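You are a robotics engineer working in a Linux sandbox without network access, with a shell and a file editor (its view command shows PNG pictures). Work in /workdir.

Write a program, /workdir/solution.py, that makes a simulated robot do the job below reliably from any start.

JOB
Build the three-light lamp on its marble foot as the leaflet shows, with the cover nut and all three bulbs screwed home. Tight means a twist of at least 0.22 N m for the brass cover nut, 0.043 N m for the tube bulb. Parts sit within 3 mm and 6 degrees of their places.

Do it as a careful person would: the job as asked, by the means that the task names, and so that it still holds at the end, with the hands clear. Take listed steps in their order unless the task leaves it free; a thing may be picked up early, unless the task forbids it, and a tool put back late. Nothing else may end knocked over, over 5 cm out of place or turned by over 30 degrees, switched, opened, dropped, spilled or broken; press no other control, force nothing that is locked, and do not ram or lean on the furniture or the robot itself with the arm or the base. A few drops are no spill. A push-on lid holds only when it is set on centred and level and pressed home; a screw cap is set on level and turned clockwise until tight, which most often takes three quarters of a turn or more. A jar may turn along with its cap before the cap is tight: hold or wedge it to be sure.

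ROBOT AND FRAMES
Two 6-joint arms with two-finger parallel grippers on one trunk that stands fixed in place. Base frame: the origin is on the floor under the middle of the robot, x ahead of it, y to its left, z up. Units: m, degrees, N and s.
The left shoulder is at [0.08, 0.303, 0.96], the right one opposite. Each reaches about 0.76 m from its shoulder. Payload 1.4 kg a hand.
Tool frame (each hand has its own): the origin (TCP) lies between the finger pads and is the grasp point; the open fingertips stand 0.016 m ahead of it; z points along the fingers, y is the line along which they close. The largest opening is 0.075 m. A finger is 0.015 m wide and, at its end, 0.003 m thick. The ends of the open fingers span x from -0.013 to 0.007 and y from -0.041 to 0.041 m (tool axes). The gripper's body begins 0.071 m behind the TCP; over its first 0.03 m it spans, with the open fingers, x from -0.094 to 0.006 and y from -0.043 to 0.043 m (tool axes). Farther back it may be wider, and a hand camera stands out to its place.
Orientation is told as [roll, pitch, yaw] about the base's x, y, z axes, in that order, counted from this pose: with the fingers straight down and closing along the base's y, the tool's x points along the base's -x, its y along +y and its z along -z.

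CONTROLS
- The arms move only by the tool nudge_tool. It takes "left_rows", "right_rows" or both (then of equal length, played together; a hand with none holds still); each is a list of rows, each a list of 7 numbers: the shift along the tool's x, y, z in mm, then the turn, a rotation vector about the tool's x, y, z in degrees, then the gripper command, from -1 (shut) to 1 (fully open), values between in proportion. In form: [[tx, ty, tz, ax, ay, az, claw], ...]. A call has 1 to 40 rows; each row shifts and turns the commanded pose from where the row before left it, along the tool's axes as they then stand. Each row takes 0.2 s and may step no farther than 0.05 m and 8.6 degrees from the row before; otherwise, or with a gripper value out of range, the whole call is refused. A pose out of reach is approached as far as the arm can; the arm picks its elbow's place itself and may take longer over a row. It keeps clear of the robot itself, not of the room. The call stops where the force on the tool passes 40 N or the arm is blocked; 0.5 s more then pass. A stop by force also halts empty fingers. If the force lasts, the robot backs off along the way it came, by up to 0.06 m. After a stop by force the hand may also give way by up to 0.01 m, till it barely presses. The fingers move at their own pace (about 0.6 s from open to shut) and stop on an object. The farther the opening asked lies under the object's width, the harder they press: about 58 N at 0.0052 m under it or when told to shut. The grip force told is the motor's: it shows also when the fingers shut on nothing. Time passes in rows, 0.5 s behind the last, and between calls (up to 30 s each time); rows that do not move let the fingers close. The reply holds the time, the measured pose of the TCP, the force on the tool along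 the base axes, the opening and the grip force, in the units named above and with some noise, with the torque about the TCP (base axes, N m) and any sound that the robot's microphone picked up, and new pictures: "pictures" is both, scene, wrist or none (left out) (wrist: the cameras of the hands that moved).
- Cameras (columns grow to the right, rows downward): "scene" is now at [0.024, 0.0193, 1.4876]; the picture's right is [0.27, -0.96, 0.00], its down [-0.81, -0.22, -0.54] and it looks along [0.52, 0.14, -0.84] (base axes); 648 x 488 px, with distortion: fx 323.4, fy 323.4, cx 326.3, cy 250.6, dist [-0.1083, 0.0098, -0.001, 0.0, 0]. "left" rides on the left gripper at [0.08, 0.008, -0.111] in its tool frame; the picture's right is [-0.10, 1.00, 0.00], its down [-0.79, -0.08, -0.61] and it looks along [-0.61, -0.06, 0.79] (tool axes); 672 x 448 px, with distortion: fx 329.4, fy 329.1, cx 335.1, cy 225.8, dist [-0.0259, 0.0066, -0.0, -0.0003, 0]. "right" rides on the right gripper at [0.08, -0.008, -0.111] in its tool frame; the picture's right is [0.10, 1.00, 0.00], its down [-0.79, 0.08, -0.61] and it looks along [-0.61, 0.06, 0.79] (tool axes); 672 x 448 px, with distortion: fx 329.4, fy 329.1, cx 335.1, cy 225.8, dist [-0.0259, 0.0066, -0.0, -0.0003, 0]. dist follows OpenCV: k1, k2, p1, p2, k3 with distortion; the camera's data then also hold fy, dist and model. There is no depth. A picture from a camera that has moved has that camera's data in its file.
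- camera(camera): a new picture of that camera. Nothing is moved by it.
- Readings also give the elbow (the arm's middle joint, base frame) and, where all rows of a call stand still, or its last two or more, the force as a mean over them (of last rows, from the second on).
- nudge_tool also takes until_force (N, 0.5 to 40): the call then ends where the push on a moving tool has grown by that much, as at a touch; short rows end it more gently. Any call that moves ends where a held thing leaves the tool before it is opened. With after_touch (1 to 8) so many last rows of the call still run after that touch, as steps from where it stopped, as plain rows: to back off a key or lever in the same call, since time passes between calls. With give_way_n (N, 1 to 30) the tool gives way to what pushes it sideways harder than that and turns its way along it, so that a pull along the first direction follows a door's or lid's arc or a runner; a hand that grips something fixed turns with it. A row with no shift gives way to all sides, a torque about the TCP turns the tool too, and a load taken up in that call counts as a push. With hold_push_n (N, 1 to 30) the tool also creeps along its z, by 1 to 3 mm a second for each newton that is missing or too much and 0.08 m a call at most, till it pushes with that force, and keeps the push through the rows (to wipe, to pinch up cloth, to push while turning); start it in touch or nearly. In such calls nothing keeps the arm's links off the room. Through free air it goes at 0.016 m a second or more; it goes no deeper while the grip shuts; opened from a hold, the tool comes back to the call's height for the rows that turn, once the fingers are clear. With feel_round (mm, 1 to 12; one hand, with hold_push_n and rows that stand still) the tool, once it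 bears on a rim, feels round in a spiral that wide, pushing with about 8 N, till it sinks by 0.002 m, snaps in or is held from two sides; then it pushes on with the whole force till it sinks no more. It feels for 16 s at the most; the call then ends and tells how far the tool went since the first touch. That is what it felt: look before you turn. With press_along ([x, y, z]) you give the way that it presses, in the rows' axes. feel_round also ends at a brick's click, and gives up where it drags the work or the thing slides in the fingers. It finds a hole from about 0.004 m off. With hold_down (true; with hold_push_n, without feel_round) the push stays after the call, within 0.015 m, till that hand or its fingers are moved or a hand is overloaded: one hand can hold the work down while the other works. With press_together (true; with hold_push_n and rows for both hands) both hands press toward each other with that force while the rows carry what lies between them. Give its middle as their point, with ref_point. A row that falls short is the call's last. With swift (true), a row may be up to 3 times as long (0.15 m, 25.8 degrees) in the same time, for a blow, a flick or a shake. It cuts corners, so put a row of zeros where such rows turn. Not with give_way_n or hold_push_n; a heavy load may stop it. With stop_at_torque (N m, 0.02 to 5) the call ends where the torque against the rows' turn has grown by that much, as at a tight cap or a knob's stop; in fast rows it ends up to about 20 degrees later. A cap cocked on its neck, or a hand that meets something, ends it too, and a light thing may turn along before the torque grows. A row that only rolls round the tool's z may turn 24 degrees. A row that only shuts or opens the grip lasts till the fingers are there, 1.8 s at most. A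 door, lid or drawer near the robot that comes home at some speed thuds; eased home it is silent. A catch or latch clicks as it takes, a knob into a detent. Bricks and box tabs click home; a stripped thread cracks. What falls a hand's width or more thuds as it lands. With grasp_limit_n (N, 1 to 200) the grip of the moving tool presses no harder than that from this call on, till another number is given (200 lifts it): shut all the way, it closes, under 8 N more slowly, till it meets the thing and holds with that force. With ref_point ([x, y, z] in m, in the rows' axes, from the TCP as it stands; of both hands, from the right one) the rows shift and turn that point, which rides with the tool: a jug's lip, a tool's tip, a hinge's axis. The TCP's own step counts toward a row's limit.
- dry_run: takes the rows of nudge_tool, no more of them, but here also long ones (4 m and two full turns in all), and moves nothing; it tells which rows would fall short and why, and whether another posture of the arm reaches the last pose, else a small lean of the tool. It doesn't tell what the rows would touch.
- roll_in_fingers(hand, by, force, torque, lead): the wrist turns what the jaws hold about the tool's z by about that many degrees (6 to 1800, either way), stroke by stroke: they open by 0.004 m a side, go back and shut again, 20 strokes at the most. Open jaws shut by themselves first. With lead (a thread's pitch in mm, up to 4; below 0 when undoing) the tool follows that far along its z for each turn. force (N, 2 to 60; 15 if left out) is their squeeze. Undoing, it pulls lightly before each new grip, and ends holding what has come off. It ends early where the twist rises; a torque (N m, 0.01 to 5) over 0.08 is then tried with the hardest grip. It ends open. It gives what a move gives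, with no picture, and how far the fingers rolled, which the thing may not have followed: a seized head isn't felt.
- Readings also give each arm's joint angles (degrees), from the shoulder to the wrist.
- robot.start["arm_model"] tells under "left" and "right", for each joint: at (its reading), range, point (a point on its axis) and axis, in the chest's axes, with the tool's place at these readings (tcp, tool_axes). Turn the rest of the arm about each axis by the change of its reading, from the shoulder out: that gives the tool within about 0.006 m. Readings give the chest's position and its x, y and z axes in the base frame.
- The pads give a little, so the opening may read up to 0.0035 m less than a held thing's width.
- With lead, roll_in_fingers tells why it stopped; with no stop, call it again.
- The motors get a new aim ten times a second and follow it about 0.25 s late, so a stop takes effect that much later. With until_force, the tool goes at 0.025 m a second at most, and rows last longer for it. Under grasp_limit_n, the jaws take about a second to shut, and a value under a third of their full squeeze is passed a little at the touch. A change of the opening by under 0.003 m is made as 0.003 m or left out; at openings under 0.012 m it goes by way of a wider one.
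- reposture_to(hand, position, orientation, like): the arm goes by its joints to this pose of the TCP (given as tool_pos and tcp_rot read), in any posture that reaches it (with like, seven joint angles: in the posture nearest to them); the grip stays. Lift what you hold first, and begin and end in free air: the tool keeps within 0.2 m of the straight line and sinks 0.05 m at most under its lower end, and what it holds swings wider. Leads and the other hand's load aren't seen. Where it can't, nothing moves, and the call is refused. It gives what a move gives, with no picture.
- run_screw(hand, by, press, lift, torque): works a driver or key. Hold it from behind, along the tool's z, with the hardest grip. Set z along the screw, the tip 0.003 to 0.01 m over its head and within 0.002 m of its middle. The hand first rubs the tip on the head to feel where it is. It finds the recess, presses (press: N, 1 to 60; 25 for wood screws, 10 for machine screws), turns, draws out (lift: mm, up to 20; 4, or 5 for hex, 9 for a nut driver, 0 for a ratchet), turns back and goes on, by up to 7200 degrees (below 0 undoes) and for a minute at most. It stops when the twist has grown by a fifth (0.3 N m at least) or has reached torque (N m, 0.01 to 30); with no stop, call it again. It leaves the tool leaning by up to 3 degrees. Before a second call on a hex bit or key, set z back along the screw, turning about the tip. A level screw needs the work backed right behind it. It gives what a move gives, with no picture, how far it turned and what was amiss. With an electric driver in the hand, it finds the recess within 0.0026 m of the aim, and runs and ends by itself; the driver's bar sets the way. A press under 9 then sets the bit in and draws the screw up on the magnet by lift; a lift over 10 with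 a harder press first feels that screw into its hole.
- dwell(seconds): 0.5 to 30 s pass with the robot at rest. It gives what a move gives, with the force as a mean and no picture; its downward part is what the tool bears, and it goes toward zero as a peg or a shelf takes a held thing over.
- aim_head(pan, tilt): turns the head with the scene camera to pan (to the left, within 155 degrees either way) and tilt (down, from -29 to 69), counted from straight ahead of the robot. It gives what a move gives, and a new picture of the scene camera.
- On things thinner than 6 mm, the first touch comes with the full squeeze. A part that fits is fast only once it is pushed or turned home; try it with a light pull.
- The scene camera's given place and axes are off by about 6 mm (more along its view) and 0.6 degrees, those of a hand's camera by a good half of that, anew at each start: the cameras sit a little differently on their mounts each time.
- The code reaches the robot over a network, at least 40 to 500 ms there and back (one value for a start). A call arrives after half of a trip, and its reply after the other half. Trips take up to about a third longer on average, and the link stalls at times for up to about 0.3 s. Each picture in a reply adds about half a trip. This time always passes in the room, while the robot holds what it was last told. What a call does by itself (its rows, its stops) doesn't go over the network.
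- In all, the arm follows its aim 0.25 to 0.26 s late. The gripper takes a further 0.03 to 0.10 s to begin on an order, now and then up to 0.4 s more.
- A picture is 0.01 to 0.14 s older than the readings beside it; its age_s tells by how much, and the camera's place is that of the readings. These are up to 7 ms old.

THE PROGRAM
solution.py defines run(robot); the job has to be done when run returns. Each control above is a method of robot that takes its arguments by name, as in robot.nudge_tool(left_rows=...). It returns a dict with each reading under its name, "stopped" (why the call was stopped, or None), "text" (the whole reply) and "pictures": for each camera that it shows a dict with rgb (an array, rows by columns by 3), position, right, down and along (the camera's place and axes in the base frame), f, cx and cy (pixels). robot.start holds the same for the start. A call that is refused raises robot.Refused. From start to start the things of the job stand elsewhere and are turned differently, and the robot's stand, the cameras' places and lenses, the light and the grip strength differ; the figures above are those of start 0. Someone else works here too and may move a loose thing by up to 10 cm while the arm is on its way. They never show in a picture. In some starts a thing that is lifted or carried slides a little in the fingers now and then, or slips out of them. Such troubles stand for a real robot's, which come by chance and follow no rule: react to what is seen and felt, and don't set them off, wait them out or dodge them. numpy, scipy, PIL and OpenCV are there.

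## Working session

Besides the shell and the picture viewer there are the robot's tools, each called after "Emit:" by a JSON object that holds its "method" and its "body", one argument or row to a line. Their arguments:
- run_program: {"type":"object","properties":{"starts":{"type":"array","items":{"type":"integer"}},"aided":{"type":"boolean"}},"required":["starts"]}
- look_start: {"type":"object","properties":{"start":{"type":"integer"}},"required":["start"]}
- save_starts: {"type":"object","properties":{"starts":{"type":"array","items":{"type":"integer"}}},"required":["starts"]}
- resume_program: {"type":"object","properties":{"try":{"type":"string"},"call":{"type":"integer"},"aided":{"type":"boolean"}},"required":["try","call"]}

Start 0 reads:
clock: 0.0
left_tool_pos: [0.2581, 0.3385, 0.9636]
left_tcp_rot: [0.0, 0.1, 0.1]
left_force: [-0.1, -0.2, 0.0]
left_moment: [-0.01, 0.0, 0.01]
left_gripper_width: 0.075
left_grasp_force: 0.1
left_joint angles: [-9.0, -5.6, 0.0, 113.7, 72.0, 90.0, -9.0]
left_elbow: [0.0539, 0.299, 1.2231]
right_tool_pos: [0.3149, -0.3481, 0.9584]
right_tcp_rot: [-0.7, 0.3, 0.0]
right_force: [0.7, 0.3, -1.3]
right_moment: [0.0, -0.01, 0.01]
right_gripper_width: 0.075
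right_grasp_force: 0.1
right_joint angles: [-8.7, 7.1, 0.0, 102.0, 71.1, 90.7, -8.7]
right_elbow: [0.1119, -0.308, 1.222]
chest position: [0.0, 0.0001, 0.96]
chest axes: [[1.0, 0.0, 0.0], [0.0, 1.0, 0.0], [0.0, 0.0, 1.0]]
head pan, tilt: [15.4, 57.5]
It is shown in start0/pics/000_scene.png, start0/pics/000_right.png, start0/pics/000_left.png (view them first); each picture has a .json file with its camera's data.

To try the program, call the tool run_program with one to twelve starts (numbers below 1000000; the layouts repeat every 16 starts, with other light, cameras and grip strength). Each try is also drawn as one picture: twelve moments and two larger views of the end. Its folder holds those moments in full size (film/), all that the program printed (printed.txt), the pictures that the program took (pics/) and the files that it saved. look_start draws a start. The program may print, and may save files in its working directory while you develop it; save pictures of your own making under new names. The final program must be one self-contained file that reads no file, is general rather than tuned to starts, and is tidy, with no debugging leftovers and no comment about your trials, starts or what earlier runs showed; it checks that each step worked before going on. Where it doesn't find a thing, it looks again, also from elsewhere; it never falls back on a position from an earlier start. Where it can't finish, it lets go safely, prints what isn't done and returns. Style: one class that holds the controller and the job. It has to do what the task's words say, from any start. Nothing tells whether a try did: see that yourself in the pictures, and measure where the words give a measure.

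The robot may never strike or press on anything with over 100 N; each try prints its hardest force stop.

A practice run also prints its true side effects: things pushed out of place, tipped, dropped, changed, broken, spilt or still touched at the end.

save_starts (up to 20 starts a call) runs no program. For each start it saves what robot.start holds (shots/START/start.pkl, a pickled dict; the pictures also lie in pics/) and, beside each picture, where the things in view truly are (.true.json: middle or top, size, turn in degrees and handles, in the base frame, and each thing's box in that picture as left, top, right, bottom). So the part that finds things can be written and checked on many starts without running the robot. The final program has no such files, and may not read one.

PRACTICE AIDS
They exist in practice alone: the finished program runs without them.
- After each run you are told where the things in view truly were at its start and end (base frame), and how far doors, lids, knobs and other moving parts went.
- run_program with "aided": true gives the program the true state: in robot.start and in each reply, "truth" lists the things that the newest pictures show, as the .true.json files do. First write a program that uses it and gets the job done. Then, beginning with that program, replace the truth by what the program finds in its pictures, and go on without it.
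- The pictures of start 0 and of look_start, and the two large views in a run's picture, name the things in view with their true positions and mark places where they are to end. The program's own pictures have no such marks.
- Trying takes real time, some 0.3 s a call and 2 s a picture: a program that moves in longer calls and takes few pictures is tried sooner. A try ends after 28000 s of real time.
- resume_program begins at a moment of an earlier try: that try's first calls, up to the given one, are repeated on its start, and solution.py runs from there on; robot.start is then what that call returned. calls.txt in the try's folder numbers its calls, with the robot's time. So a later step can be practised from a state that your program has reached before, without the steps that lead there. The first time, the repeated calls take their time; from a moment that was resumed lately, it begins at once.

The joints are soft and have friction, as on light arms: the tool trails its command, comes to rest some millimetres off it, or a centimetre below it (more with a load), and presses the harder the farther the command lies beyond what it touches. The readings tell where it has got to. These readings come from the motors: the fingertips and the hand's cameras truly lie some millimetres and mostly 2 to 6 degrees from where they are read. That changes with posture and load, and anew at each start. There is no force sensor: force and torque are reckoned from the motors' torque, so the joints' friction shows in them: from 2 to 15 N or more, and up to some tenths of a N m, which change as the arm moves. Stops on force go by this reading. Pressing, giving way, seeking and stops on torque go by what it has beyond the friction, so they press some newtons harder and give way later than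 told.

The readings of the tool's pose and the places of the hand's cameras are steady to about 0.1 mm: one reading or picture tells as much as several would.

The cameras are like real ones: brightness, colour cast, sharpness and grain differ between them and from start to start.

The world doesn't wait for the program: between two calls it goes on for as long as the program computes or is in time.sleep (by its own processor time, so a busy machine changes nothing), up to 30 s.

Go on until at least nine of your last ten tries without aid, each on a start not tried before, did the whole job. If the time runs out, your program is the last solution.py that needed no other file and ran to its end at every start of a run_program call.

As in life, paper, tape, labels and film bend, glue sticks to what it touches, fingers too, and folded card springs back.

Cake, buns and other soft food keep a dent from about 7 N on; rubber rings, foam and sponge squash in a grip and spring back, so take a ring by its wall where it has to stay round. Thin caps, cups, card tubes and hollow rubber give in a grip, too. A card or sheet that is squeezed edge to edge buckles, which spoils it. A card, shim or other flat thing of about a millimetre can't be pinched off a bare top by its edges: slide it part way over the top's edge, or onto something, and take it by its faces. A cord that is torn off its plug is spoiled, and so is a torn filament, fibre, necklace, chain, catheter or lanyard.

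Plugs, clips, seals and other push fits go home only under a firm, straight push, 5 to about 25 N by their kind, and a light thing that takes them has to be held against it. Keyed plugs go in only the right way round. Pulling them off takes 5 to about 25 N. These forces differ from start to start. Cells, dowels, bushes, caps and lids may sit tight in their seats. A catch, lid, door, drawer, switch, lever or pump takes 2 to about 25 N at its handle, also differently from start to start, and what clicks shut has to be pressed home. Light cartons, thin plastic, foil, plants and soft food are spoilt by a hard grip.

```bash
cd /workdir; ls -laR . | head -50; cat start0/pics/*.json; nproc; free -g; python3 -c "import sys, numpy, scipy, cv2, PIL; print(sys.version, numpy.__version__, scipy.__version__, cv2.__version__, PIL.__version__)"
```

```text
.:
total 16
drwxr-xr-x  4 agent agent 4096 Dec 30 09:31 .
drwxr-xr-x 22 root  root  4096 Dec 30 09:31 ..
drwxr-xr-x  2 agent agent 4096 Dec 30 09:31 pics
drwxr-xr-x  3 agent agent 4096 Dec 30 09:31 start0

./pics:
total 8
drwxr-xr-x 2 agent agent 4096 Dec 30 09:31 .
drwxr-xr-x 4 agent agent 4096 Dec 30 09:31 ..

./start0:
total 12
drwxr-xr-x 3 agent agent 4096 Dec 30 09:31 .
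drwxr-xr-x 4 agent agent 4096 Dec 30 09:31 ..
drwxr-xr-x 2 agent agent 4096 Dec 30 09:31 pics

./start0/pics:
total 1324
drwxr-xr-x 2 agent agent   4096 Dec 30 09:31 .
drwxr-xr-x 3 agent agent   4096 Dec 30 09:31 ..
-rw-r--r-- 1 agent agent    271 Jan  1  1970 000_left.json
-rw-r--r-- 1 agent agent 393897 Jan  1  1970 000_left.png
-rw-r--r-- 1 agent agent    277 Jan  1  1970 000_right.json
-rw-r--r-- 1 agent agent 440269 Jan  1  1970 000_right.png
-rw-r--r-- 1 agent agent    271 Jan  1  1970 000_scene.json
-rw-r--r-- 1 agent agent 491838 Jan  1  1970 000_scene.png
{"position": [0.178, 0.3468, 1.0737], "right": [0.0963, 0.9954, 0.0], "down": [0.7884, -0.0763, 0.6104], "along": [0.6076, -0.0588, -0.792], "f": 329.4, "cx": 335.1, "cy": 225.8, "fy": 329.1, "dist": [-0.0259, 0.0066, -0.0, -0.0003, 0], "model": "radial", "age_s": 0.049}{"position": [0.2351, -0.3542, 1.0703], "right": [-0.0966, 0.9952, -0.0111], "down": [0.7908, 0.0836, 0.6063], "along": [0.6044, 0.0498, -0.7952], "f": 329.4, "cx": 335.1, "cy": 225.8, "fy": 329.1, "dist": [-0.0259, 0.0066, -0.0, -0.0003, 0], "model": "radial", "age_s": 0.048}{"position": [0.024, 0.0193, 1.4876], "right": [0.2654, -0.9641, 0.0], "down": [-0.8132, -0.2238, -0.5373], "along": [0.518, 0.1426, -0.8434], "f": 323.4, "cx": 326.3, "cy": 250.6, "fy": 323.4, "dist": [-0.1083, 0.0098, -0.001, 0.0, 0], "model": "radial", "age_s": 0.025}2
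               total        used        free      shared  buff/cache   available
Mem:               3           0           3           0           0           3
Swap:              0           0           0
3.13.15 (main, Aug  5 2026, 12:25:43) [GCC 15.3.0] 2.3.5 1.16.1 4.12.0 12.3.0
```

View /workdir/start0/pics/000_scene.png

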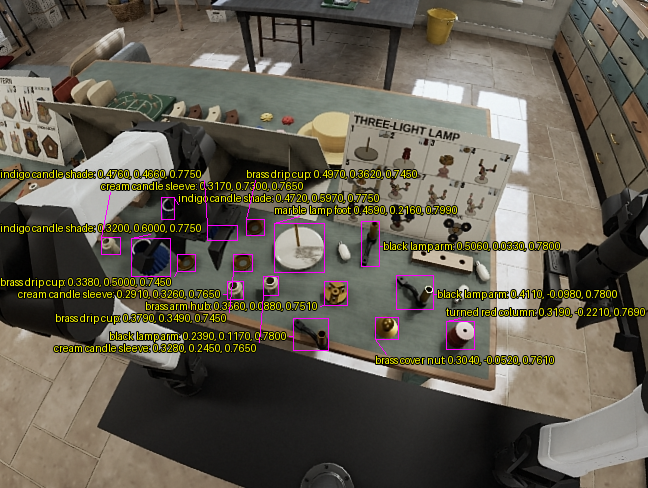

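View /workdir/start0/pics/000_right.png

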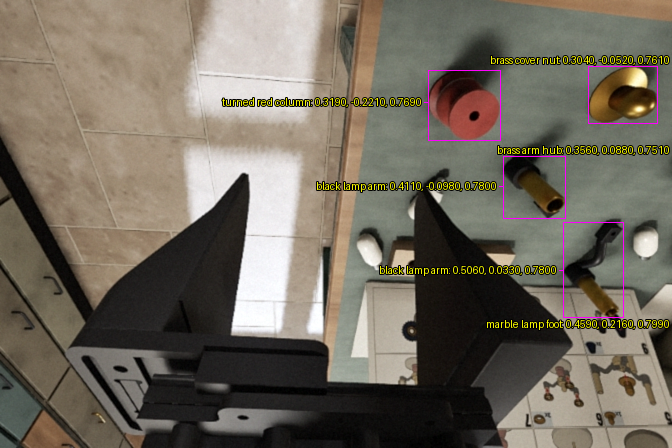

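View /workdir/start0/pics/000_left.png

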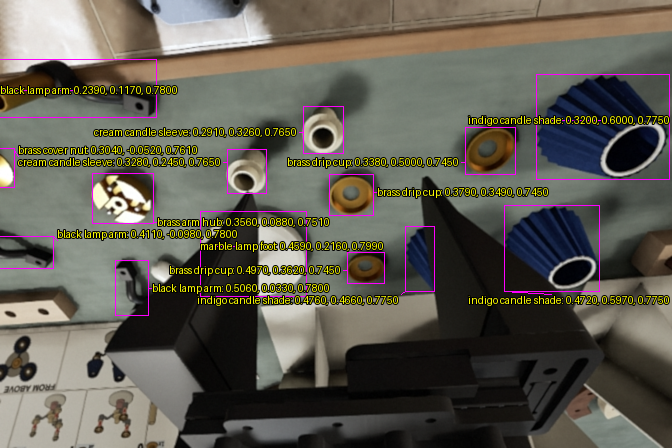

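Emit:
{"method": "save_starts", "body": {
  "starts": [0,1,2,3,4,5,6,7,8,9,10,11,12,13,14,15]
}}

```text
shots/0: start.pkl, pics/000_scene.true.json, pics/000_right.true.json, pics/000_left.true.json
shots/1: start.pkl, pics/000_scene.true.json, pics/000_right.true.json, pics/000_left.true.json
shots/2: start.pkl, pics/000_scene.true.json, pics/000_right.true.json, pics/000_left.true.json
shots/3: start.pkl, pics/000_scene.true.json, pics/000_right.true.json, pics/000_left.true.json
shots/4: start.pkl, pics/000_scene.true.json, pics/000_right.true.json, pics/000_left.true.json
shots/5: start.pkl, pics/000_scene.true.json, pics/000_right.true.json, pics/000_left.true.json
shots/6: start.pkl, pics/000_scene.true.json, pics/000_right.true.json, pics/000_left.true.json
shots/7: start.pkl, pics/000_scene.true.json, pics/000_right.true.json, pics/000_left.true.json
shots/8: start.pkl, pics/000_scene.true.json, pics/000_right.true.json, pics/000_left.true.json
shots/9: start.pkl, pics/000_scene.true.json, pics/000_right.true.json, pics/000_left.true.json
shots/10: start.pkl, pics/000_scene.true.json, pics/000_right.true.json, pics/000_left.true.json
shots/11: start.pkl, pics/000_scene.true.json, pics/000_right.true.json, pics/000_left.true.json
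shots/12: start.pkl, pics/000_scene.true.json, pics/000_right.true.json, pics/000_left.true.json
shots/13: start.pkl, pics/000_scene.true.json, pics/000_right.true.json, pics/000_left.true.json
shots/14: start.pkl, pics/000_scene.true.json, pics/000_right.true.json, pics/000_left.true.json
shots/15: start.pkl, pics/000_scene.true.json, pics/000_right.true.json, pics/000_left.true.json
```

Emit:
{"method": "look_start", "body": {
  "start": 1
}}

```text
clock: 0.0
left_tool_pos: [0.3504, 0.1771, 0.9613]
left_tcp_rot: [0.2, 0.9, 0.0]
left_force: [0.3, -0.7, 0.0]
left_moment: [0.04, 0.0, 0.0]
left_gripper_width: 0.075
left_grasp_force: 0.0
left_joint angles: [20.1, 19.5, 0.0, 86.1, 75.3, 89.9, 20.1]
left_elbow: [0.161, 0.263, 1.2091]
right_tool_pos: [0.2658, -0.0579, 0.9627]
right_tcp_rot: [0.1, 0.2, 0.2]
right_force: [-0.1, 0.5, 0.2]
right_moment: [0.02, -0.04, -0.01]
right_gripper_width: 0.075
right_grasp_force: 0.0
right_joint angles: [44.0, 16.8, 0.0, 89.2, 74.1, 89.8, 43.9]
right_elbow: [0.129, -0.2329, 1.2129]
chest position: [-0.0, -0.0001, 0.96]
chest axes: [[1.0, 0.0, 0.0], [0.0, 1.0, 0.0], [0.0, 0.0, 1.0]]
head pan, tilt: [12.4, 65.5]
pictures: runs/002_start1/pics/000_scene.png, runs/002_start1/pics/000_right.png, runs/002_start1/pics/000_left.png
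```

```bash
cd /workdir; ls -R shots/0; python3 -c "
import pickle, json
d=pickle.load(open('shots/0/start.pkl','rb'))
for k,v in d.items():
    if k=='pictures':
        for c,p in v.items(): print(c,{a:(b if a!='rgb' else b.shape) for a,b in p.items()})
    else: print(k, v)
"; cat shots/0/pics/000_scene.true.json
```

```text
shots/0:
pics
start.pkl

shots/0/pics:
000_left.json
000_left.png
000_left.true.json
000_right.json
000_right.png
000_right.true.json
000_scene.json
000_scene.png
000_scene.true.json
stopped None
text clock: 0.0
left_tool_pos: [0.2581, 0.3385, 0.9636]
left_tcp_rot: [0.0, 0.1, 0.1]
left_force: [-0.1, -0.2, 0.0]
left_moment: [-0.01, 0.0, 0.01]
left_gripper_width: 0.075
left_grasp_force: 0.1
left_joint angles: [-9.0, -5.6, 0.0, 113.7, 72.0, 90.0, -9.0]
left_elbow: [0.0539, 0.299, 1.2231]
right_tool_pos: [0.3149, -0.3481, 0.9584]
right_tcp_rot: [-0.7, 0.3, 0.0]
right_force: [0.7, 0.3, -1.3]
right_moment: [0.0, -0.01, 0.01]
right_gripper_width: 0.075
right_grasp_force: 0.1
right_joint angles: [-8.7, 7.1, 0.0, 102.0, 71.1, 90.7, -8.7]
right_elbow: [0.1119, -0.308, 1.222]
chest position: [0.0, 0.0001, 0.96]
chest axes: [[1.0, 0.0, 0.0], [0.0, 1.0, 0.0], [0.0, 0.0, 1.0]]
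head pan, tilt: [15.4, 57.5]
clock 0.0
left_tool_pos [0.2581, 0.3385, 0.9636]
left_tcp_rot [0.0, 0.1, 0.1]
left_force [-0.1, -0.2, 0.0]
left_moment [-0.01, 0.0, 0.01]
left_gripper_width 0.075
left_grasp_force 0.1
left_joint angles [-9.0, -5.6, 0.0, 113.7, 72.0, 90.0, -9.0]
left_elbow [0.0539, 0.299, 1.2231]
right_tool_pos [0.3149, -0.3481, 0.9584]
right_tcp_rot [-0.7, 0.3, 0.0]
right_force [0.7, 0.3, -1.3]
right_moment [0.0, -0.01, 0.01]
right_gripper_width 0.075
right_grasp_force 0.1
right_joint angles [-8.7, 7.1, 0.0, 102.0, 71.1, 90.7, -8.7]
right_elbow [0.1119, -0.308, 1.222]
chest position [0.0, 0.0001, 0.96]
chest axes [[1.0, 0.0, 0.0], [0.0, 1.0, 0.0], [0.0, 0.0, 1.0]]
head pan, tilt [15.4, 57.5]
scene {'position': array([0.024 , 0.0193, 1.4876]), 'right': array([ 0.2654, -0.9641,  0.    ]), 'down': array([-0.8132, -0.2238, -0.5373]), 'along': array([ 0.518 ,  0.1426, -0.8434]), 'f': 323.4, 'cx': 326.3, 'cy': 250.6, 'fy': 323.4, 'dist': array([-0.1083,  0.0098, -0.001 ,  0.    ,  0.    ]), 'model': 'radial', 'age_s': 0.025, 'rgb': (488, 648, 3)}
right {'position': array([ 0.2351, -0.3542,  1.0703]), 'right': array([-0.0966,  0.9952, -0.0111]), 'down': array([0.7908, 0.0836, 0.6063]), 'along': array([ 0.6044,  0.0498, -0.7952]), 'f': 329.4, 'cx': 335.1, 'cy': 225.8, 'fy': 329.1, 'dist': array([-0.0259,  0.0066, -0.    , -0.0003,  0.    ]), 'model': 'radial', 'age_s': 0.048, 'rgb': (448, 672, 3)}
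left {'position': array([0.178 , 0.3468, 1.0737]), 'right': array([0.0963, 0.9954, 0.    ]), 'down': array([ 0.7884, -0.0763,  0.6104]), 'along': array([ 0.6076, -0.0588, -0.792 ]), 'f': 329.4, 'cx': 335.1, 'cy': 225.8, 'fy': 329.1, 'dist': array([-0.0259,  0.0066, -0.    , -0.0003,  0.    ]), 'model': 'radial', 'age_s': 0.049, 'rgb': (448, 672, 3)}
arm_model {'left': {'at': [-9.05, -5.61, 0.0, 113.7, 72.01, 90.02, -8.97], 'range': [[-148.0, 173.0], [-88.0, 118.0], [0.0, 0.0], [2.0, 175.0], [-88.0, 88.0], [2.0, 178.0], [-118.0, 118.0]], 'point': [[0.06, 0.3, -0.0409], [0.0798, 0.3031, 0.0], [0.0798, 0.3031, 0.0], [0.0542, 0.2991, 0.2627], [0.3026, 0.3386, 0.2437], [0.3415, 0.3448, 0.1696], [0.3025, 0.3386, 0.1344]], 'axis': [[0.0, 0.0, -1.0], [-0.1572, 0.9876, 0.0], [0.0, 0.0, 0.0], [-0.1572, 0.9876, 0.0], [-0.1572, 0.9876, 0.0], [0.9876, 0.1572, -0.0017], [0.0017, -0.0001, 1.0]], 'slides': [False, False, False, False, False, False, False], 'tcp': [0.2582, 0.3386, 0.0035], 'tool_axes': [[-1.0, -0.0014, 0.0017], [-0.0014, 1.0, 0.0001], [-0.0017, 0.0001, -1.0]]}, 'right': {'at': [-8.74, 7.06, 0.0, 102.05, 71.12, 90.72, -8.69], 'range': [[-148.0, 173.0], [-88.0, 118.0], [0.0, 0.0], [2.0, 175.0], [-88.0, 88.0], [2.0, 178.0], [-118.0, 118.0]], 'point': [[0.06, -0.3, -0.0409], [0.0798, -0.303, 0.0], [0.0798, -0.303, 0.0], [0.1119, -0.3079, 0.262], [0.3601, -0.3461, 0.2385], [0.3988, -0.3521, 0.1643], [0.3596, -0.3465, 0.1292]], 'axis': [[0.0, 0.0, 1.0], [0.1519, 0.9884, 0.0], [0.0, 0.0, 0.0], [0.1519, 0.9884, 0.0], [0.1519, 0.9884, 0.0], [-0.9884, 0.1519, 0.004], [-0.0058, -0.0117, -0.9999]], 'slides': [False, False, False, False, False, False, False], 'tcp': [0.3148, -0.348, -0.0016], 'tool_axes': [[-1.0, 0.0007, 0.0058], [0.0007, 0.9999, -0.0117], [-0.0058, -0.0117, -0.9999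]]}}
{"time_s": 0.0, "things": [{"name": "marble lamp foot", "centre": [0.459, 0.216, 0.799], "size": [0.136, 0.136, 0.118], "yaw": 2.0, "tilt": 0, "foot_top_z": [0.74, 0.858], "box": [274, 223, 324, 272]}, {"name": "turned red column", "centre": [0.319, -0.221, 0.769], "size": [0.048, 0.046, 0.058], "yaw": 145.0, "tilt": 0, "foot_top_z": [0.74, 0.798], "box": [446, 321, 474, 349]}, {"name": "brass arm hub", "centre": [0.356, 0.088, 0.751], "size": [0.058, 0.058, 0.022], "yaw": 32.0, "tilt": 0, "foot_top_z": [0.74, 0.761], "box": [324, 281, 347, 305]}, {"name": "black lamp arm", "centre": [0.411, -0.098, 0.78], "size": [0.099, 0.029, 0.08], "yaw": -129.0, "tilt": 0, "foot_top_z": [0.74, 0.82], "box": [396, 275, 433, 309]}, {"name": "brass drip cup", "centre": [0.338, 0.5, 0.745], "size": [0.051, 0.051, 0.011], "yaw": -7.0, "tilt": 0, "foot_top_z": [0.74, 0.751], "box": [177, 254, 195, 271]}, {"name": "cream candle sleeve", "centre": [0.291, 0.326, 0.765], "size": [0.038, 0.038, 0.05], "yaw": -117.0, "tilt": 0, "foot_top_z": [0.74, 0.79], "box": [227, 281, 243, 299]}, {"name": "indigo candle shade", "centre": [0.32, 0.6, 0.775], "size": [0.098, 0.098, 0.07], "yaw": -90.0, "tilt": 0, "foot_top_z": [0.74, 0.81], "box": [131, 238, 170, 276]}, {"name": "black lamp arm", "centre": [0.506, 0.033, 0.78], "size": [0.099, 0.029, 0.08], "yaw": -4.0, "tilt": 0, "foot_top_z": [0.74, 0.82], "box": [361, 221, 379, 266]}, {"name": "brass drip cup", "centre": [0.379, 0.349, 0.745], "size": [0.051, 0.051, 0.011], "yaw": 33.0, "tilt": 0, "foot_top_z": [0.74, 0.751], "box": [233, 254, 252, 271]}, {"name": "cream candle sleeve", "centre": [0.317, 0.73, 0.765], "size": [0.038, 0.038, 0.05], "yaw": -89.0, "tilt": 0, "foot_top_z": [0.74, 0.79], "box": [101, 237, 120, 254]}, {"name": "indigo candle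 shade", "centre": [0.472, 0.597, 0.775], "size": [0.098, 0.098, 0.07], "yaw": -110.0, "tilt": 0, "foot_top_z": [0.74, 0.81], "box": [161, 197, 174, 219]}, {"name": "black lamp arm", "centre": [0.239, 0.117, 0.78], "size": [0.099, 0.029, 0.08], "yaw": -114.0, "tilt": 0, "foot_top_z": [0.74, 0.82], "box": [293, 318, 328, 350]}, {"name": "brass drip cup", "centre": [0.497, 0.362, 0.745], "size": [0.051, 0.051, 0.011], "yaw": -64.0, "tilt": 0, "foot_top_z": [0.74, 0.751], "box": [246, 219, 264, 235]}, {"name": "cream candle sleeve", "centre": [0.328, 0.245, 0.765], "size": [0.038, 0.038, 0.05], "yaw": 114.0, "tilt": 0, "foot_top_z": [0.74, 0.79], "box": [263, 276, 278, 295]}, {"name": "indigo candle shade", "centre": [0.476, 0.466, 0.775], "size": [0.098, 0.098, 0.07], "yaw": -92.0, "tilt": 0, "foot_top_z": [0.74, 0.81], "box": [207, 225, 237, 240]}, {"name": "brass cover nut", "centre": [0.304, -0.052, 0.761], "size": [0.054, 0.054, 0.042], "yaw": 99.0, "tilt": 0, "foot_top_z": [0.74, 0.782], "box": [375, 317, 398, 339]}]}
```

View /workdir/runs/002_start1/pics/000_scene.png

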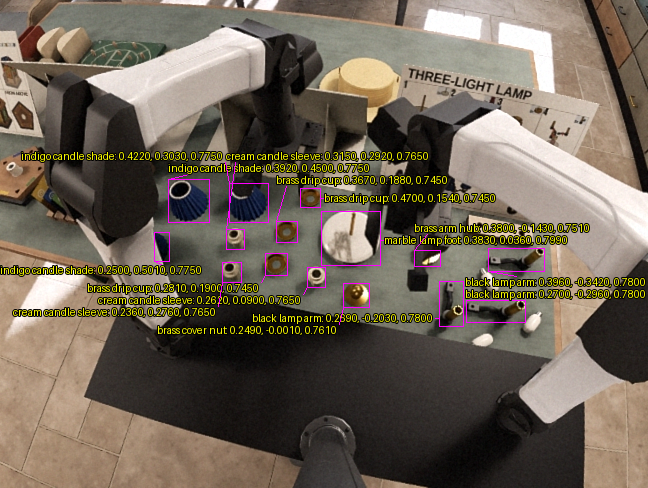

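```bash
cd /workdir; mkdir -p tmp; python3 -c "
import pickle, json, numpy as np, cv2
for s in range(16):
    d=pickle.load(open(f'shots/{s}/start.pkl','rb'))
    th={}
    for c in ['scene','left','right']:
        for t in json.load(open(f'shots/{s}/pics/000_{c}.true.json'))['things']:
            th[(t['name'],tuple(t['centre']))]=t
    print('START',s,'L',d['left_tool_pos'],'R',d['right_tool_pos'],d['head pan, tilt'], d['chest position'])
    names={}
    for (n,c),t in sorted(th.items()):
        names.setdefault(n,[]).append(t)
    for n,ts in names.items():
        print('   ',n,ts[0]['size'],ts[0]['foot_top_z'],[(t['centre'][0],t['centre'][1],t['yaw']) for t in ts])
" | head -120
```

```text
START 0 L [0.2581, 0.3385, 0.9636] R [0.3149, -0.3481, 0.9584] [15.4, 57.5] [0.0, 0.0001, 0.96]
    black lamp arm [0.099, 0.029, 0.08] [0.74, 0.82] [(0.239, 0.117, -114.0), (0.411, -0.098, -129.0), (0.506, 0.033, -4.0)]
    brass arm hub [0.058, 0.058, 0.022] [0.74, 0.761] [(0.356, 0.088, 32.0)]
    brass cover nut [0.054, 0.054, 0.042] [0.74, 0.782] [(0.304, -0.052, 99.0)]
    brass drip cup [0.051, 0.051, 0.011] [0.74, 0.751] [(0.338, 0.5, -7.0), (0.379, 0.349, 33.0), (0.497, 0.362, -64.0)]
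    cream candle sleeve [0.038, 0.038, 0.05] [0.74, 0.79] [(0.291, 0.326, -117.0), (0.317, 0.73, -89.0), (0.328, 0.245, 114.0)]
    indigo candle shade [0.098, 0.098, 0.07] [0.74, 0.81] [(0.32, 0.6, -90.0), (0.472, 0.597, -110.0), (0.476, 0.466, -92.0)]
    marble lamp foot [0.136, 0.136, 0.118] [0.74, 0.858] [(0.459, 0.216, 2.0)]
    turned red column [0.048, 0.046, 0.058] [0.74, 0.798] [(0.319, -0.221, 145.0)]
START 1 L [0.3504, 0.1771, 0.9613] R [0.2658, -0.0579, 0.9627] [12.4, 65.5] [-0.0, -0.0001, 0.96]
    black lamp arm [0.099, 0.029, 0.08] [0.74, 0.82] [(0.269, -0.203, 179.0), (0.27, -0.296, -90.0), (0.396, -0.342, -84.0)]
    brass arm hub [0.058, 0.058, 0.022] [0.74, 0.761] [(0.38, -0.143, 23.0)]
    brass cover nut [0.054, 0.054, 0.042] [0.74, 0.782] [(0.249, -0.001, -11.0)]
    brass drip cup [0.051, 0.051, 0.011] [0.74, 0.751] [(0.281, 0.19, -69.0), (0.367, 0.188, 44.0), (0.47, 0.154, -84.0)]
    cream candle sleeve [0.038, 0.038, 0.05] [0.74, 0.79] [(0.236, 0.276, -125.0), (0.262, 0.09, -103.0), (0.315, 0.292, -63.0)]
    indigo candle shade [0.098, 0.098, 0.07] [0.74, 0.81] [(0.25, 0.501, 17.0), (0.392, 0.45, -98.0), (0.422, 0.303, -86.0)]
    marble lamp foot [0.136, 0.136, 0.118] [0.74, 0.858] [(0.383, 0.036, -89.0)]
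    turned red column [0.048, 0.046, 0.058] [0.74, 0.798] [(0.468, -0.108, -114.0)]
START 2 L [0.2051, 0.5119, 1.0228] R [0.2988, -0.3981, 0.9592] [9.6, 67.7] [-0.0001, -0.0001, 0.9602]
    black lamp arm [0.099, 0.029, 0.08] [0.74, 0.82] [(0.304, -0.108, -80.0), (0.427, -0.183, 45.0), (0.513, -0.138, 86.0)]
    brass arm hub [0.058, 0.058, 0.022] [0.74, 0.761] [(0.319, 0.047, 5.0)]
    brass cover nut [0.054, 0.054, 0.042] [0.74, 0.782] [(0.375, -0.072, 2.0)]
    brass drip cup [0.051, 0.051, 0.011] [0.74, 0.751] [(0.354, 0.13, 54.0), (0.437, 0.335, 19.0), (0.526, 0.302, -121.0)]
    cream candle sleeve [0.038, 0.038, 0.05] [0.74, 0.79] [(0.314, 0.266, 154.0), (0.348, 0.33, -10.0), (0.362, 0.4, 45.0)]
    indigo candle shade [0.098, 0.098, 0.07] [0.74, 0.81] [(0.36, 0.648, 109.0), (0.521, 0.606, 148.0), (0.542, 0.417, -94.0)]
    marble lamp foot [0.136, 0.136, 0.118] [0.74, 0.858] [(0.48, 0.18, -90.0)]
    turned red column [0.048, 0.046, 0.058] [0.74, 0.798] [(0.403, 0.033, 48.0)]
START 3 L [0.3601, 0.2772, 0.9631] R [0.2985, -0.4008, 0.9619] [9.6, 64.7] [-0.0003, -0.0001, 0.96]
    black lamp arm [0.099, 0.029, 0.08] [0.74, 0.82] [(0.283, -0.294, -84.0), (0.324, -0.06, 167.0), (0.437, -0.387, -79.0)]
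    brass arm hub [0.058, 0.058, 0.022] [0.74, 0.761] [(0.281, -0.143, -58.0)]
    brass cover nut [0.054, 0.054, 0.042] [0.74, 0.782] [(0.469, -0.117, 167.0)]
    brass drip cup [0.051, 0.051, 0.011] [0.74, 0.751] [(0.236, 0.205, 160.0), (0.342, 0.189, 166.0), (0.426, 0.191, -84.0)]
    cream candle sleeve [0.038, 0.038, 0.05] [0.74, 0.79] [(0.301, 0.356, 84.0), (0.302, 0.095, 65.0), (0.307, 0.257, -6.0)]
    indigo candle shade [0.098, 0.098, 0.07] [0.74, 0.81] [(0.311, 0.53, 48.0), (0.454, 0.496, 87.0), (0.491, 0.341, -82.0)]
    marble lamp foot [0.136, 0.136, 0.118] [0.74, 0.858] [(0.423, 0.057, -178.0)]
    turned red column [0.048, 0.046, 0.058] [0.74, 0.798] [(0.368, -0.149, -87.0)]
START 4 L [0.3569, 0.2177, 0.9632] R [0.2829, -0.43, 0.9611] [5.5, 60.3] [-0.0001, 0.0001, 0.9599]
    black lamp arm [0.099, 0.029, 0.08] [0.74, 0.82] [(0.296, -0.281, -19.0), (0.297, 0.009, -172.0), (0.421, -0.276, 90.0)]
    brass arm hub [0.058, 0.058, 0.022] [0.74, 0.761] [(0.375, -0.153, 60.0)]
    brass cover nut [0.054, 0.054, 0.042] [0.74, 0.782] [(0.258, -0.197, 137.0)]
    brass drip cup [0.051, 0.051, 0.011] [0.74, 0.751] [(0.312, 0.188, -137.0), (0.363, 0.356, 44.0), (0.397, 0.166, -103.0)]
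    cream candle sleeve [0.038, 0.038, 0.05] [0.74, 0.79] [(0.269, 0.307, 59.0), (0.283, 0.083, -71.0), (0.455, 0.235, -94.0)]
    indigo candle shade [0.098, 0.098, 0.07] [0.74, 0.81] [(0.325, 0.519, -19.0), (0.473, 0.498, 161.0), (0.488, 0.345, -95.0)]
    marble lamp foot [0.136, 0.136, 0.118] [0.74, 0.858] [(0.446, 0.015, -10.0)]
    turned red column [0.048, 0.046, 0.058] [0.74, 0.798] [(0.475, -0.136, -84.0)]
START 5 L [0.2851, 0.2743, 0.9925] R [0.3138, -0.3594, 0.959] [15.1, 58.3] [-0.0001, 0.0001, 0.96]
    black lamp arm [0.099, 0.029, 0.08] [0.74, 0.82] [(0.312, -0.25, -158.0), (0.315, 0.021, 94.0), (0.393, -0.059, 120.0)]
    brass arm hub [0.058, 0.058, 0.022] [0.74, 0.761] [(0.377, -0.354, 163.0)]
    brass cover nut [0.054, 0.054, 0.042] [0.74, 0.782] [(0.5, -0.101, 12.0)]
    brass drip cup [0.051, 0.051, 0.011] [0.74, 0.751] [(0.377, 0.302, -13.0), (0.452, 0.586, -77.0), (0.48, 0.229, -83.0)]
    cream candle sleeve [0.038, 0.038, 0.05] [0.74, 0.79] [(0.255, 0.204, 96.0), (0.288, 0.319, -92.0), (0.348, 0.186, 165.0)]
    indigo candle shade [0.098, 0.098, 0.07] [0.74, 0.81] [(0.308, 0.566, -32.0), (0.477, 0.481, -85.0), (0.478, 0.342, -86.0)]
    marble lamp foot [0.136, 0.136, 0.118] [0.74, 0.858] [(0.466, 0.114, 92.0)]
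    turned red column [0.048, 0.046, 0.058] [0.74, 0.798] [(0.249, 0.016, -8.0)]
START 6 L [0.2786, 0.2798, 1.0252] R [0.3112, -0.3665, 0.9576] [15.4, 56.7] [0.0001, -0.0001, 0.9601]
    black lamp arm [0.099, 0.029, 0.08] [0.74, 0.82] [(0.324, -0.251, 92.0), (0.378, 0.046, -157.0), (0.479, -0.22, -157.0)]
    brass arm hub [0.058, 0.058, 0.022] [0.74, 0.761] [(0.489, -0.005, 86.0)]
    brass cover nut [0.054, 0.054, 0.042] [0.74, 0.782] [(0.336, -0.145, -160.0)]
    brass drip cup [0.051, 0.051, 0.011] [0.74, 0.751] [(0.351, 0.515, 156.0), (0.434, 0.341, -14.0), (0.533, 0.348, -103.0)]
    cream candle sleeve [0.038, 0.038, 0.05] [0.74, 0.79] [(0.285, 0.262, 126.0), (0.331, 0.397, 177.0), (0.345, 0.132, 9.0)]
    indigo candle shade [0.098, 0.098, 0.07] [0.74, 0.81] [(0.391, 0.626, 80.0), (0.528, 0.486, -106.0), (0.533, 0.65, -48.0)]
    marble lamp foot [0.136, 0.136, 0.118] [0.74, 0.858] [(0.504, 0.19, 74.0)]
    turned red column [0.048, 0.046, 0.058] [0.74, 0.798] [(0.462, -0.143, -97.0)]
START 7 L [0.3492, 0.2559, 0.9628] R [0.2899, -0.4197, 0.9613] [11.6, 65.6] [-0.0, -0.0, 0.9599]
    black lamp arm [0.099, 0.029, 0.08] [0.74, 0.82] [(0.264, 0.021, 155.0), (0.278, -0.267, 16.0), (0.306, -0.372, -178.0)]
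    brass arm hub [0.058, 0.058, 0.022] [0.74, 0.761] [(0.364, -0.155, -97.0)]
    brass cover nut [0.054, 0.054, 0.042] [0.74, 0.782] [(0.273, -0.11, 5.0)]
    brass drip cup [0.051, 0.051, 0.011] [0.74, 0.751] [(0.241, 0.283, -87.0), (0.354, 0.197, -57.0), (0.457, 0.249, -75.0)]
    cream candle sleeve [0.038, 0.038, 0.05] [0.74, 0.79] [(0.248, 0.164, 123.0), (0.356, 0.274, 30.0), (0.428, 0.158, -87.0)]
    indigo candle shade [0.098, 0.098, 0.07] [0.74, 0.81] [(0.246, 0.531, 171.0), (0.388, 0.412, -91.0), (0.418, 0.55, -133.0)]
    marble lamp foot [0.136, 0.136, 0.118] [0.74, 0.858] [(0.416, 0.023, 4.0)]
    turned red column [0.048, 0.046, 0.058] [0.74, 0.798] [(0.196, -0.156, 97.0)]
START 8 L [0.3176, 0.2315, 0.9643] R [0.2672, -0.0574, 0.9846] [4.4, 57.1] [0.0001, 0.0002, 0.9599]
    black lamp arm [0.099, 0.029, 0.08] [0.74, 0.82] [(0.391, -0.34, 17.0), (0.441, -0.174, -30.0), (0.54, -0.176, -67.0)]
    brass arm hub [0.058, 0.058, 0.022] [0.74, 0.761] [(0.368, -0.072, 18.0)]
    brass cover nut [0.054, 0.054, 0.042] [0.74, 0.782] [(0.417, 0.067, -151.0)]
    brass drip cup [0.051, 0.051, 0.011] [0.74, 0.751] [(0.435, 0.194, 99.0), (0.529, 0.245, -94.0), (0.604, 0.262, -87.0)]
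    cream candle sleeve [0.038, 0.038, 0.05] [0.74, 0.79] [(0.388, 0.365, -103.0), (0.393, 0.275, -9.0), (0.491, 0.329, -29.0)]
    indigo candle shade [0.098, 0.098, 0.07] [0.74, 0.81] [(0.439, 0.547, -91.0), (0.588, 0.374, -99.0), (0.589, 0.536, -8.0)]
    marble lamp foot [0.136, 0.136, 0.118] [0.74, 0.858] [(0.568, 0.111, 168.0)]
    turned red column [0.048, 0.046, 0.058] [0.74, 0.798] [(0.482, -0.037, -163.0)]
START 9 L [0.3608, 0.2419, 0.9625] R [0.295, -0.411, 1.0082] [9.3, 61.7] [-0.0001, -0.0001, 0.96]
    black lamp arm [0.099, 0.029, 0.08] [0.74, 0.82] [(0.282, -0.322, -114.0), (0.478, -0.124, -73.0), (0.558, -0.112, 100.0)]
    brass arm hub [0.058, 0.058, 0.022] [0.74, 0.761] [(0.32, -0.152, -145.0)]
    brass cover nut [0.054, 0.054, 0.042] [0.74, 0.782] [(0.332, -0.027, -158.0)]
    brass drip cup [0.051, 0.051, 0.011] [0.74, 0.751] [(0.4, 0.326, 133.0), (0.468, 0.235, -59.0), (0.555, 0.223, -84.0)]
    cream candle sleeve [0.038, 0.038, 0.05] [0.74, 0.79] [(0.324, 0.302, -112.0), (0.353, 0.427, -158.0), (0.374, 0.136, 99.0)]
    indigo candle shade [0.098, 0.098, 0.07] [0.74, 0.81] [(0.357, 0.557, -4.0), (0.525, 0.485, -73.0), (0.534, 0.344, -83.0)]
    marble lamp foot [0.136, 0.136, 0.118] [0.74, 0.858] [(0.497, 0.104, -90.0)]
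    turned red column [0.048, 0.046, 0.058] [0.74, 0.798] [(0.328, 0.063, 130.0)]
START 10 L [0.3049, 0.2494, 0.9639] R [0.2726, -0.0182, 0.9629] [12.9, 62.7] [0.0, 0.0001, 0.96]
    black lamp arm [0.099, 0.029, 0.08] [0.74, 0.82] [(0.301, -0.229, 80.0), (0.466, -0.097, 114.0), (0.468, -0.247, -86.0)]
    brass arm hub [0.058, 0.058, 0.022] [0.74, 0.761] [(0.333, -0.053, -123.0)]
    brass cover nut [0.054, 0.054, 0.042] [0.74, 0.782] [(0.248, -0.114, 95.0)]
    brass drip cup [0.051, 0.051, 0.011] [0.74, 0.751] [(0.35, 0.255, 132.0), (0.379, 0.372, 7.0), (0.495, 0.254, 165.0)]
    cream candle sleeve [0.038, 0.038, 0.05] [0.74, 0.79] [(0.303, 0.614, 86.0), (0.328, 0.117, -79.0), (0.426, 0.172, -107.0)]
    indigo candle shade [0.098, 0.098, 0.07] [0.74, 0.81] [(0.322, 0.483, -116.0), (0.484, 0.39, -93.0), (0.487, 0.524, -166.0)]
    marble lamp foot [0.136, 0.136, 0.118] [0.74, 0.858] [(0.465, 0.057, 98.0)]
    turned red column [0.048, 0.046, 0.058] [0.74, 0.798] [(0.376, -0.255, -42.0)]
START 11 L [0.3433, 0.1908, 0.9628] R [0.2705, -0.4497, 0.9955] [-2.6, 59.7] [-0.0, -0.0, 0.9599]
    black lamp arm [0.099, 0.029, 0.08] [0.74, 0.82] [(0.34, -0.411, -88.0), (0.46, -0.367, 9.0), (0.539, -0.12, 3.0)]
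    brass arm hub [0.058, 0.058, 0.022] [0.74, 0.761] [(0.32, -0.276, 28.0)]
    brass cover nut [0.054, 0.054, 0.042] [0.74, 0.782] [(0.452, -0.232, 38.0)]
    brass drip cup [0.051, 0.051, 0.011] [0.74, 0.751] [(0.348, 0.037, -10.0), (0.447, 0.104, 74.0), (0.526, 0.125, 5.0)]
    cream candle sleeve [0.038, 0.038, 0.05] [0.74, 0.79] [(0.324, 0.249, -3.0), (0.362, -0.057, -102.0), (0.409, 0.208, 44.0)]
    indigo candle shade [0.098, 0.098, 0.07] [0.74, 0.81] [(0.355, 0.411, 171.0), (0.502, 0.413, 138.0), (0.532, 0.249, -98.0)]
    marble lamp foot [0.136, 0.136, 0.118] [0.74, 0.858] [(0.48, -0.02, -90.0)]
    turned red column [0.048, 0.046, 0.058] [0.74, 0.798] [(0.556, -0.18, 3.0)]
START 12 L [0.3451, 0.1903, 0.9632] R [0.2749, -0.4407, 0.9614] [7.8, 51.6] [-0.0, 0.0001, 0.96]
    black lamp arm [0.099, 0.029, 0.08] [0.74, 0.82] [(0.409, -0.325, -32.0), (0.506, -0.22, -75.0), (0.573, -0.138, 88.0)]
    brass arm hub [0.058, 0.058, 0.022] [0.74, 0.761] [(0.442, -0.109, -4.0)]
    brass cover nut [0.054, 0.054, 0.042] [0.74, 0.782] [(0.37, -0.155, -90.0)]
    brass drip cup [0.051, 0.051, 0.011] [0.74, 0.751] [(0.337, -0.013, -57.0), (0.454, 0.178, -105.0), (0.557, 0.24, -80.0)]
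    cream candle sleeve [0.038, 0.038, 0.05] [0.74, 0.79] [(0.302, 0.29, -167.0), (0.366, 0.172, -53.0), (0.389, 0.273, -58.0)]
    indigo candle shade [0.098, 0.098, 0.07] [0.74, 0.81] [(0.343, 0.534, -54.0), (0.493, 0.525, 178.0), (0.509, 0.369, 15.0)]
    marble lamp foot [0.136, 0.136, 0.118] [0.74, 0.858] [(0.483, 0.049, 2.0)]
    turned red column [0.048, 0.046, 0.058] [0.74, 0.798] [(0.424, -0.417, 128.0)]
START 13 L [0.3425, 0.1948, 0.9627] R [0.2845, -0.4274, 0.9617] [5.6, 54.3] [0.0, -0.0, 0.9601]
    black lamp arm [0.099, 0.029, 0.08] [0.74, 0.82] [(0.405, -0.247, 176.0), (0.449, -0.328, -49.0), (0.551, -0.16, -48.0)]
    brass arm hub [0.058, 0.058, 0.022] [0.74, 0.761] [(0.411, -0.166, -105.0)]
```

```bash
cd /workdir; python3 -c "
import cv2, numpy as np
for g in range(4):
    ims=[cv2.imread(f'shots/{s}/pics/000_scene.png') for s in range(4*g,4*g+4)]
    print([i.shape for i in ims])
    H=max(i.shape[0] for i in ims);W=max(i.shape[1] for i in ims)
    ims=[cv2.copyMakeBorder(i,0,H-i.shape[0],0,W-i.shape[1],0) for i in ims]
    cv2.imwrite(f'tmp/sc{g}.png',np.vstack([np.hstack(ims[:2]),np.hstack(ims[2:])]))
"
```

```text
[(488, 648, 3), (488, 648, 3), (488, 648, 3), (488, 648, 3)]
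[(488, 648, 3), (488, 648, 3), (488, 648, 3), (488, 648, 3)]
[(488, 648, 3), (488, 648, 3), (488, 648, 3), (488, 648, 3)]
[(488, 648, 3), (488, 648, 3), (488, 648, 3), (488, 648, 3)]
```

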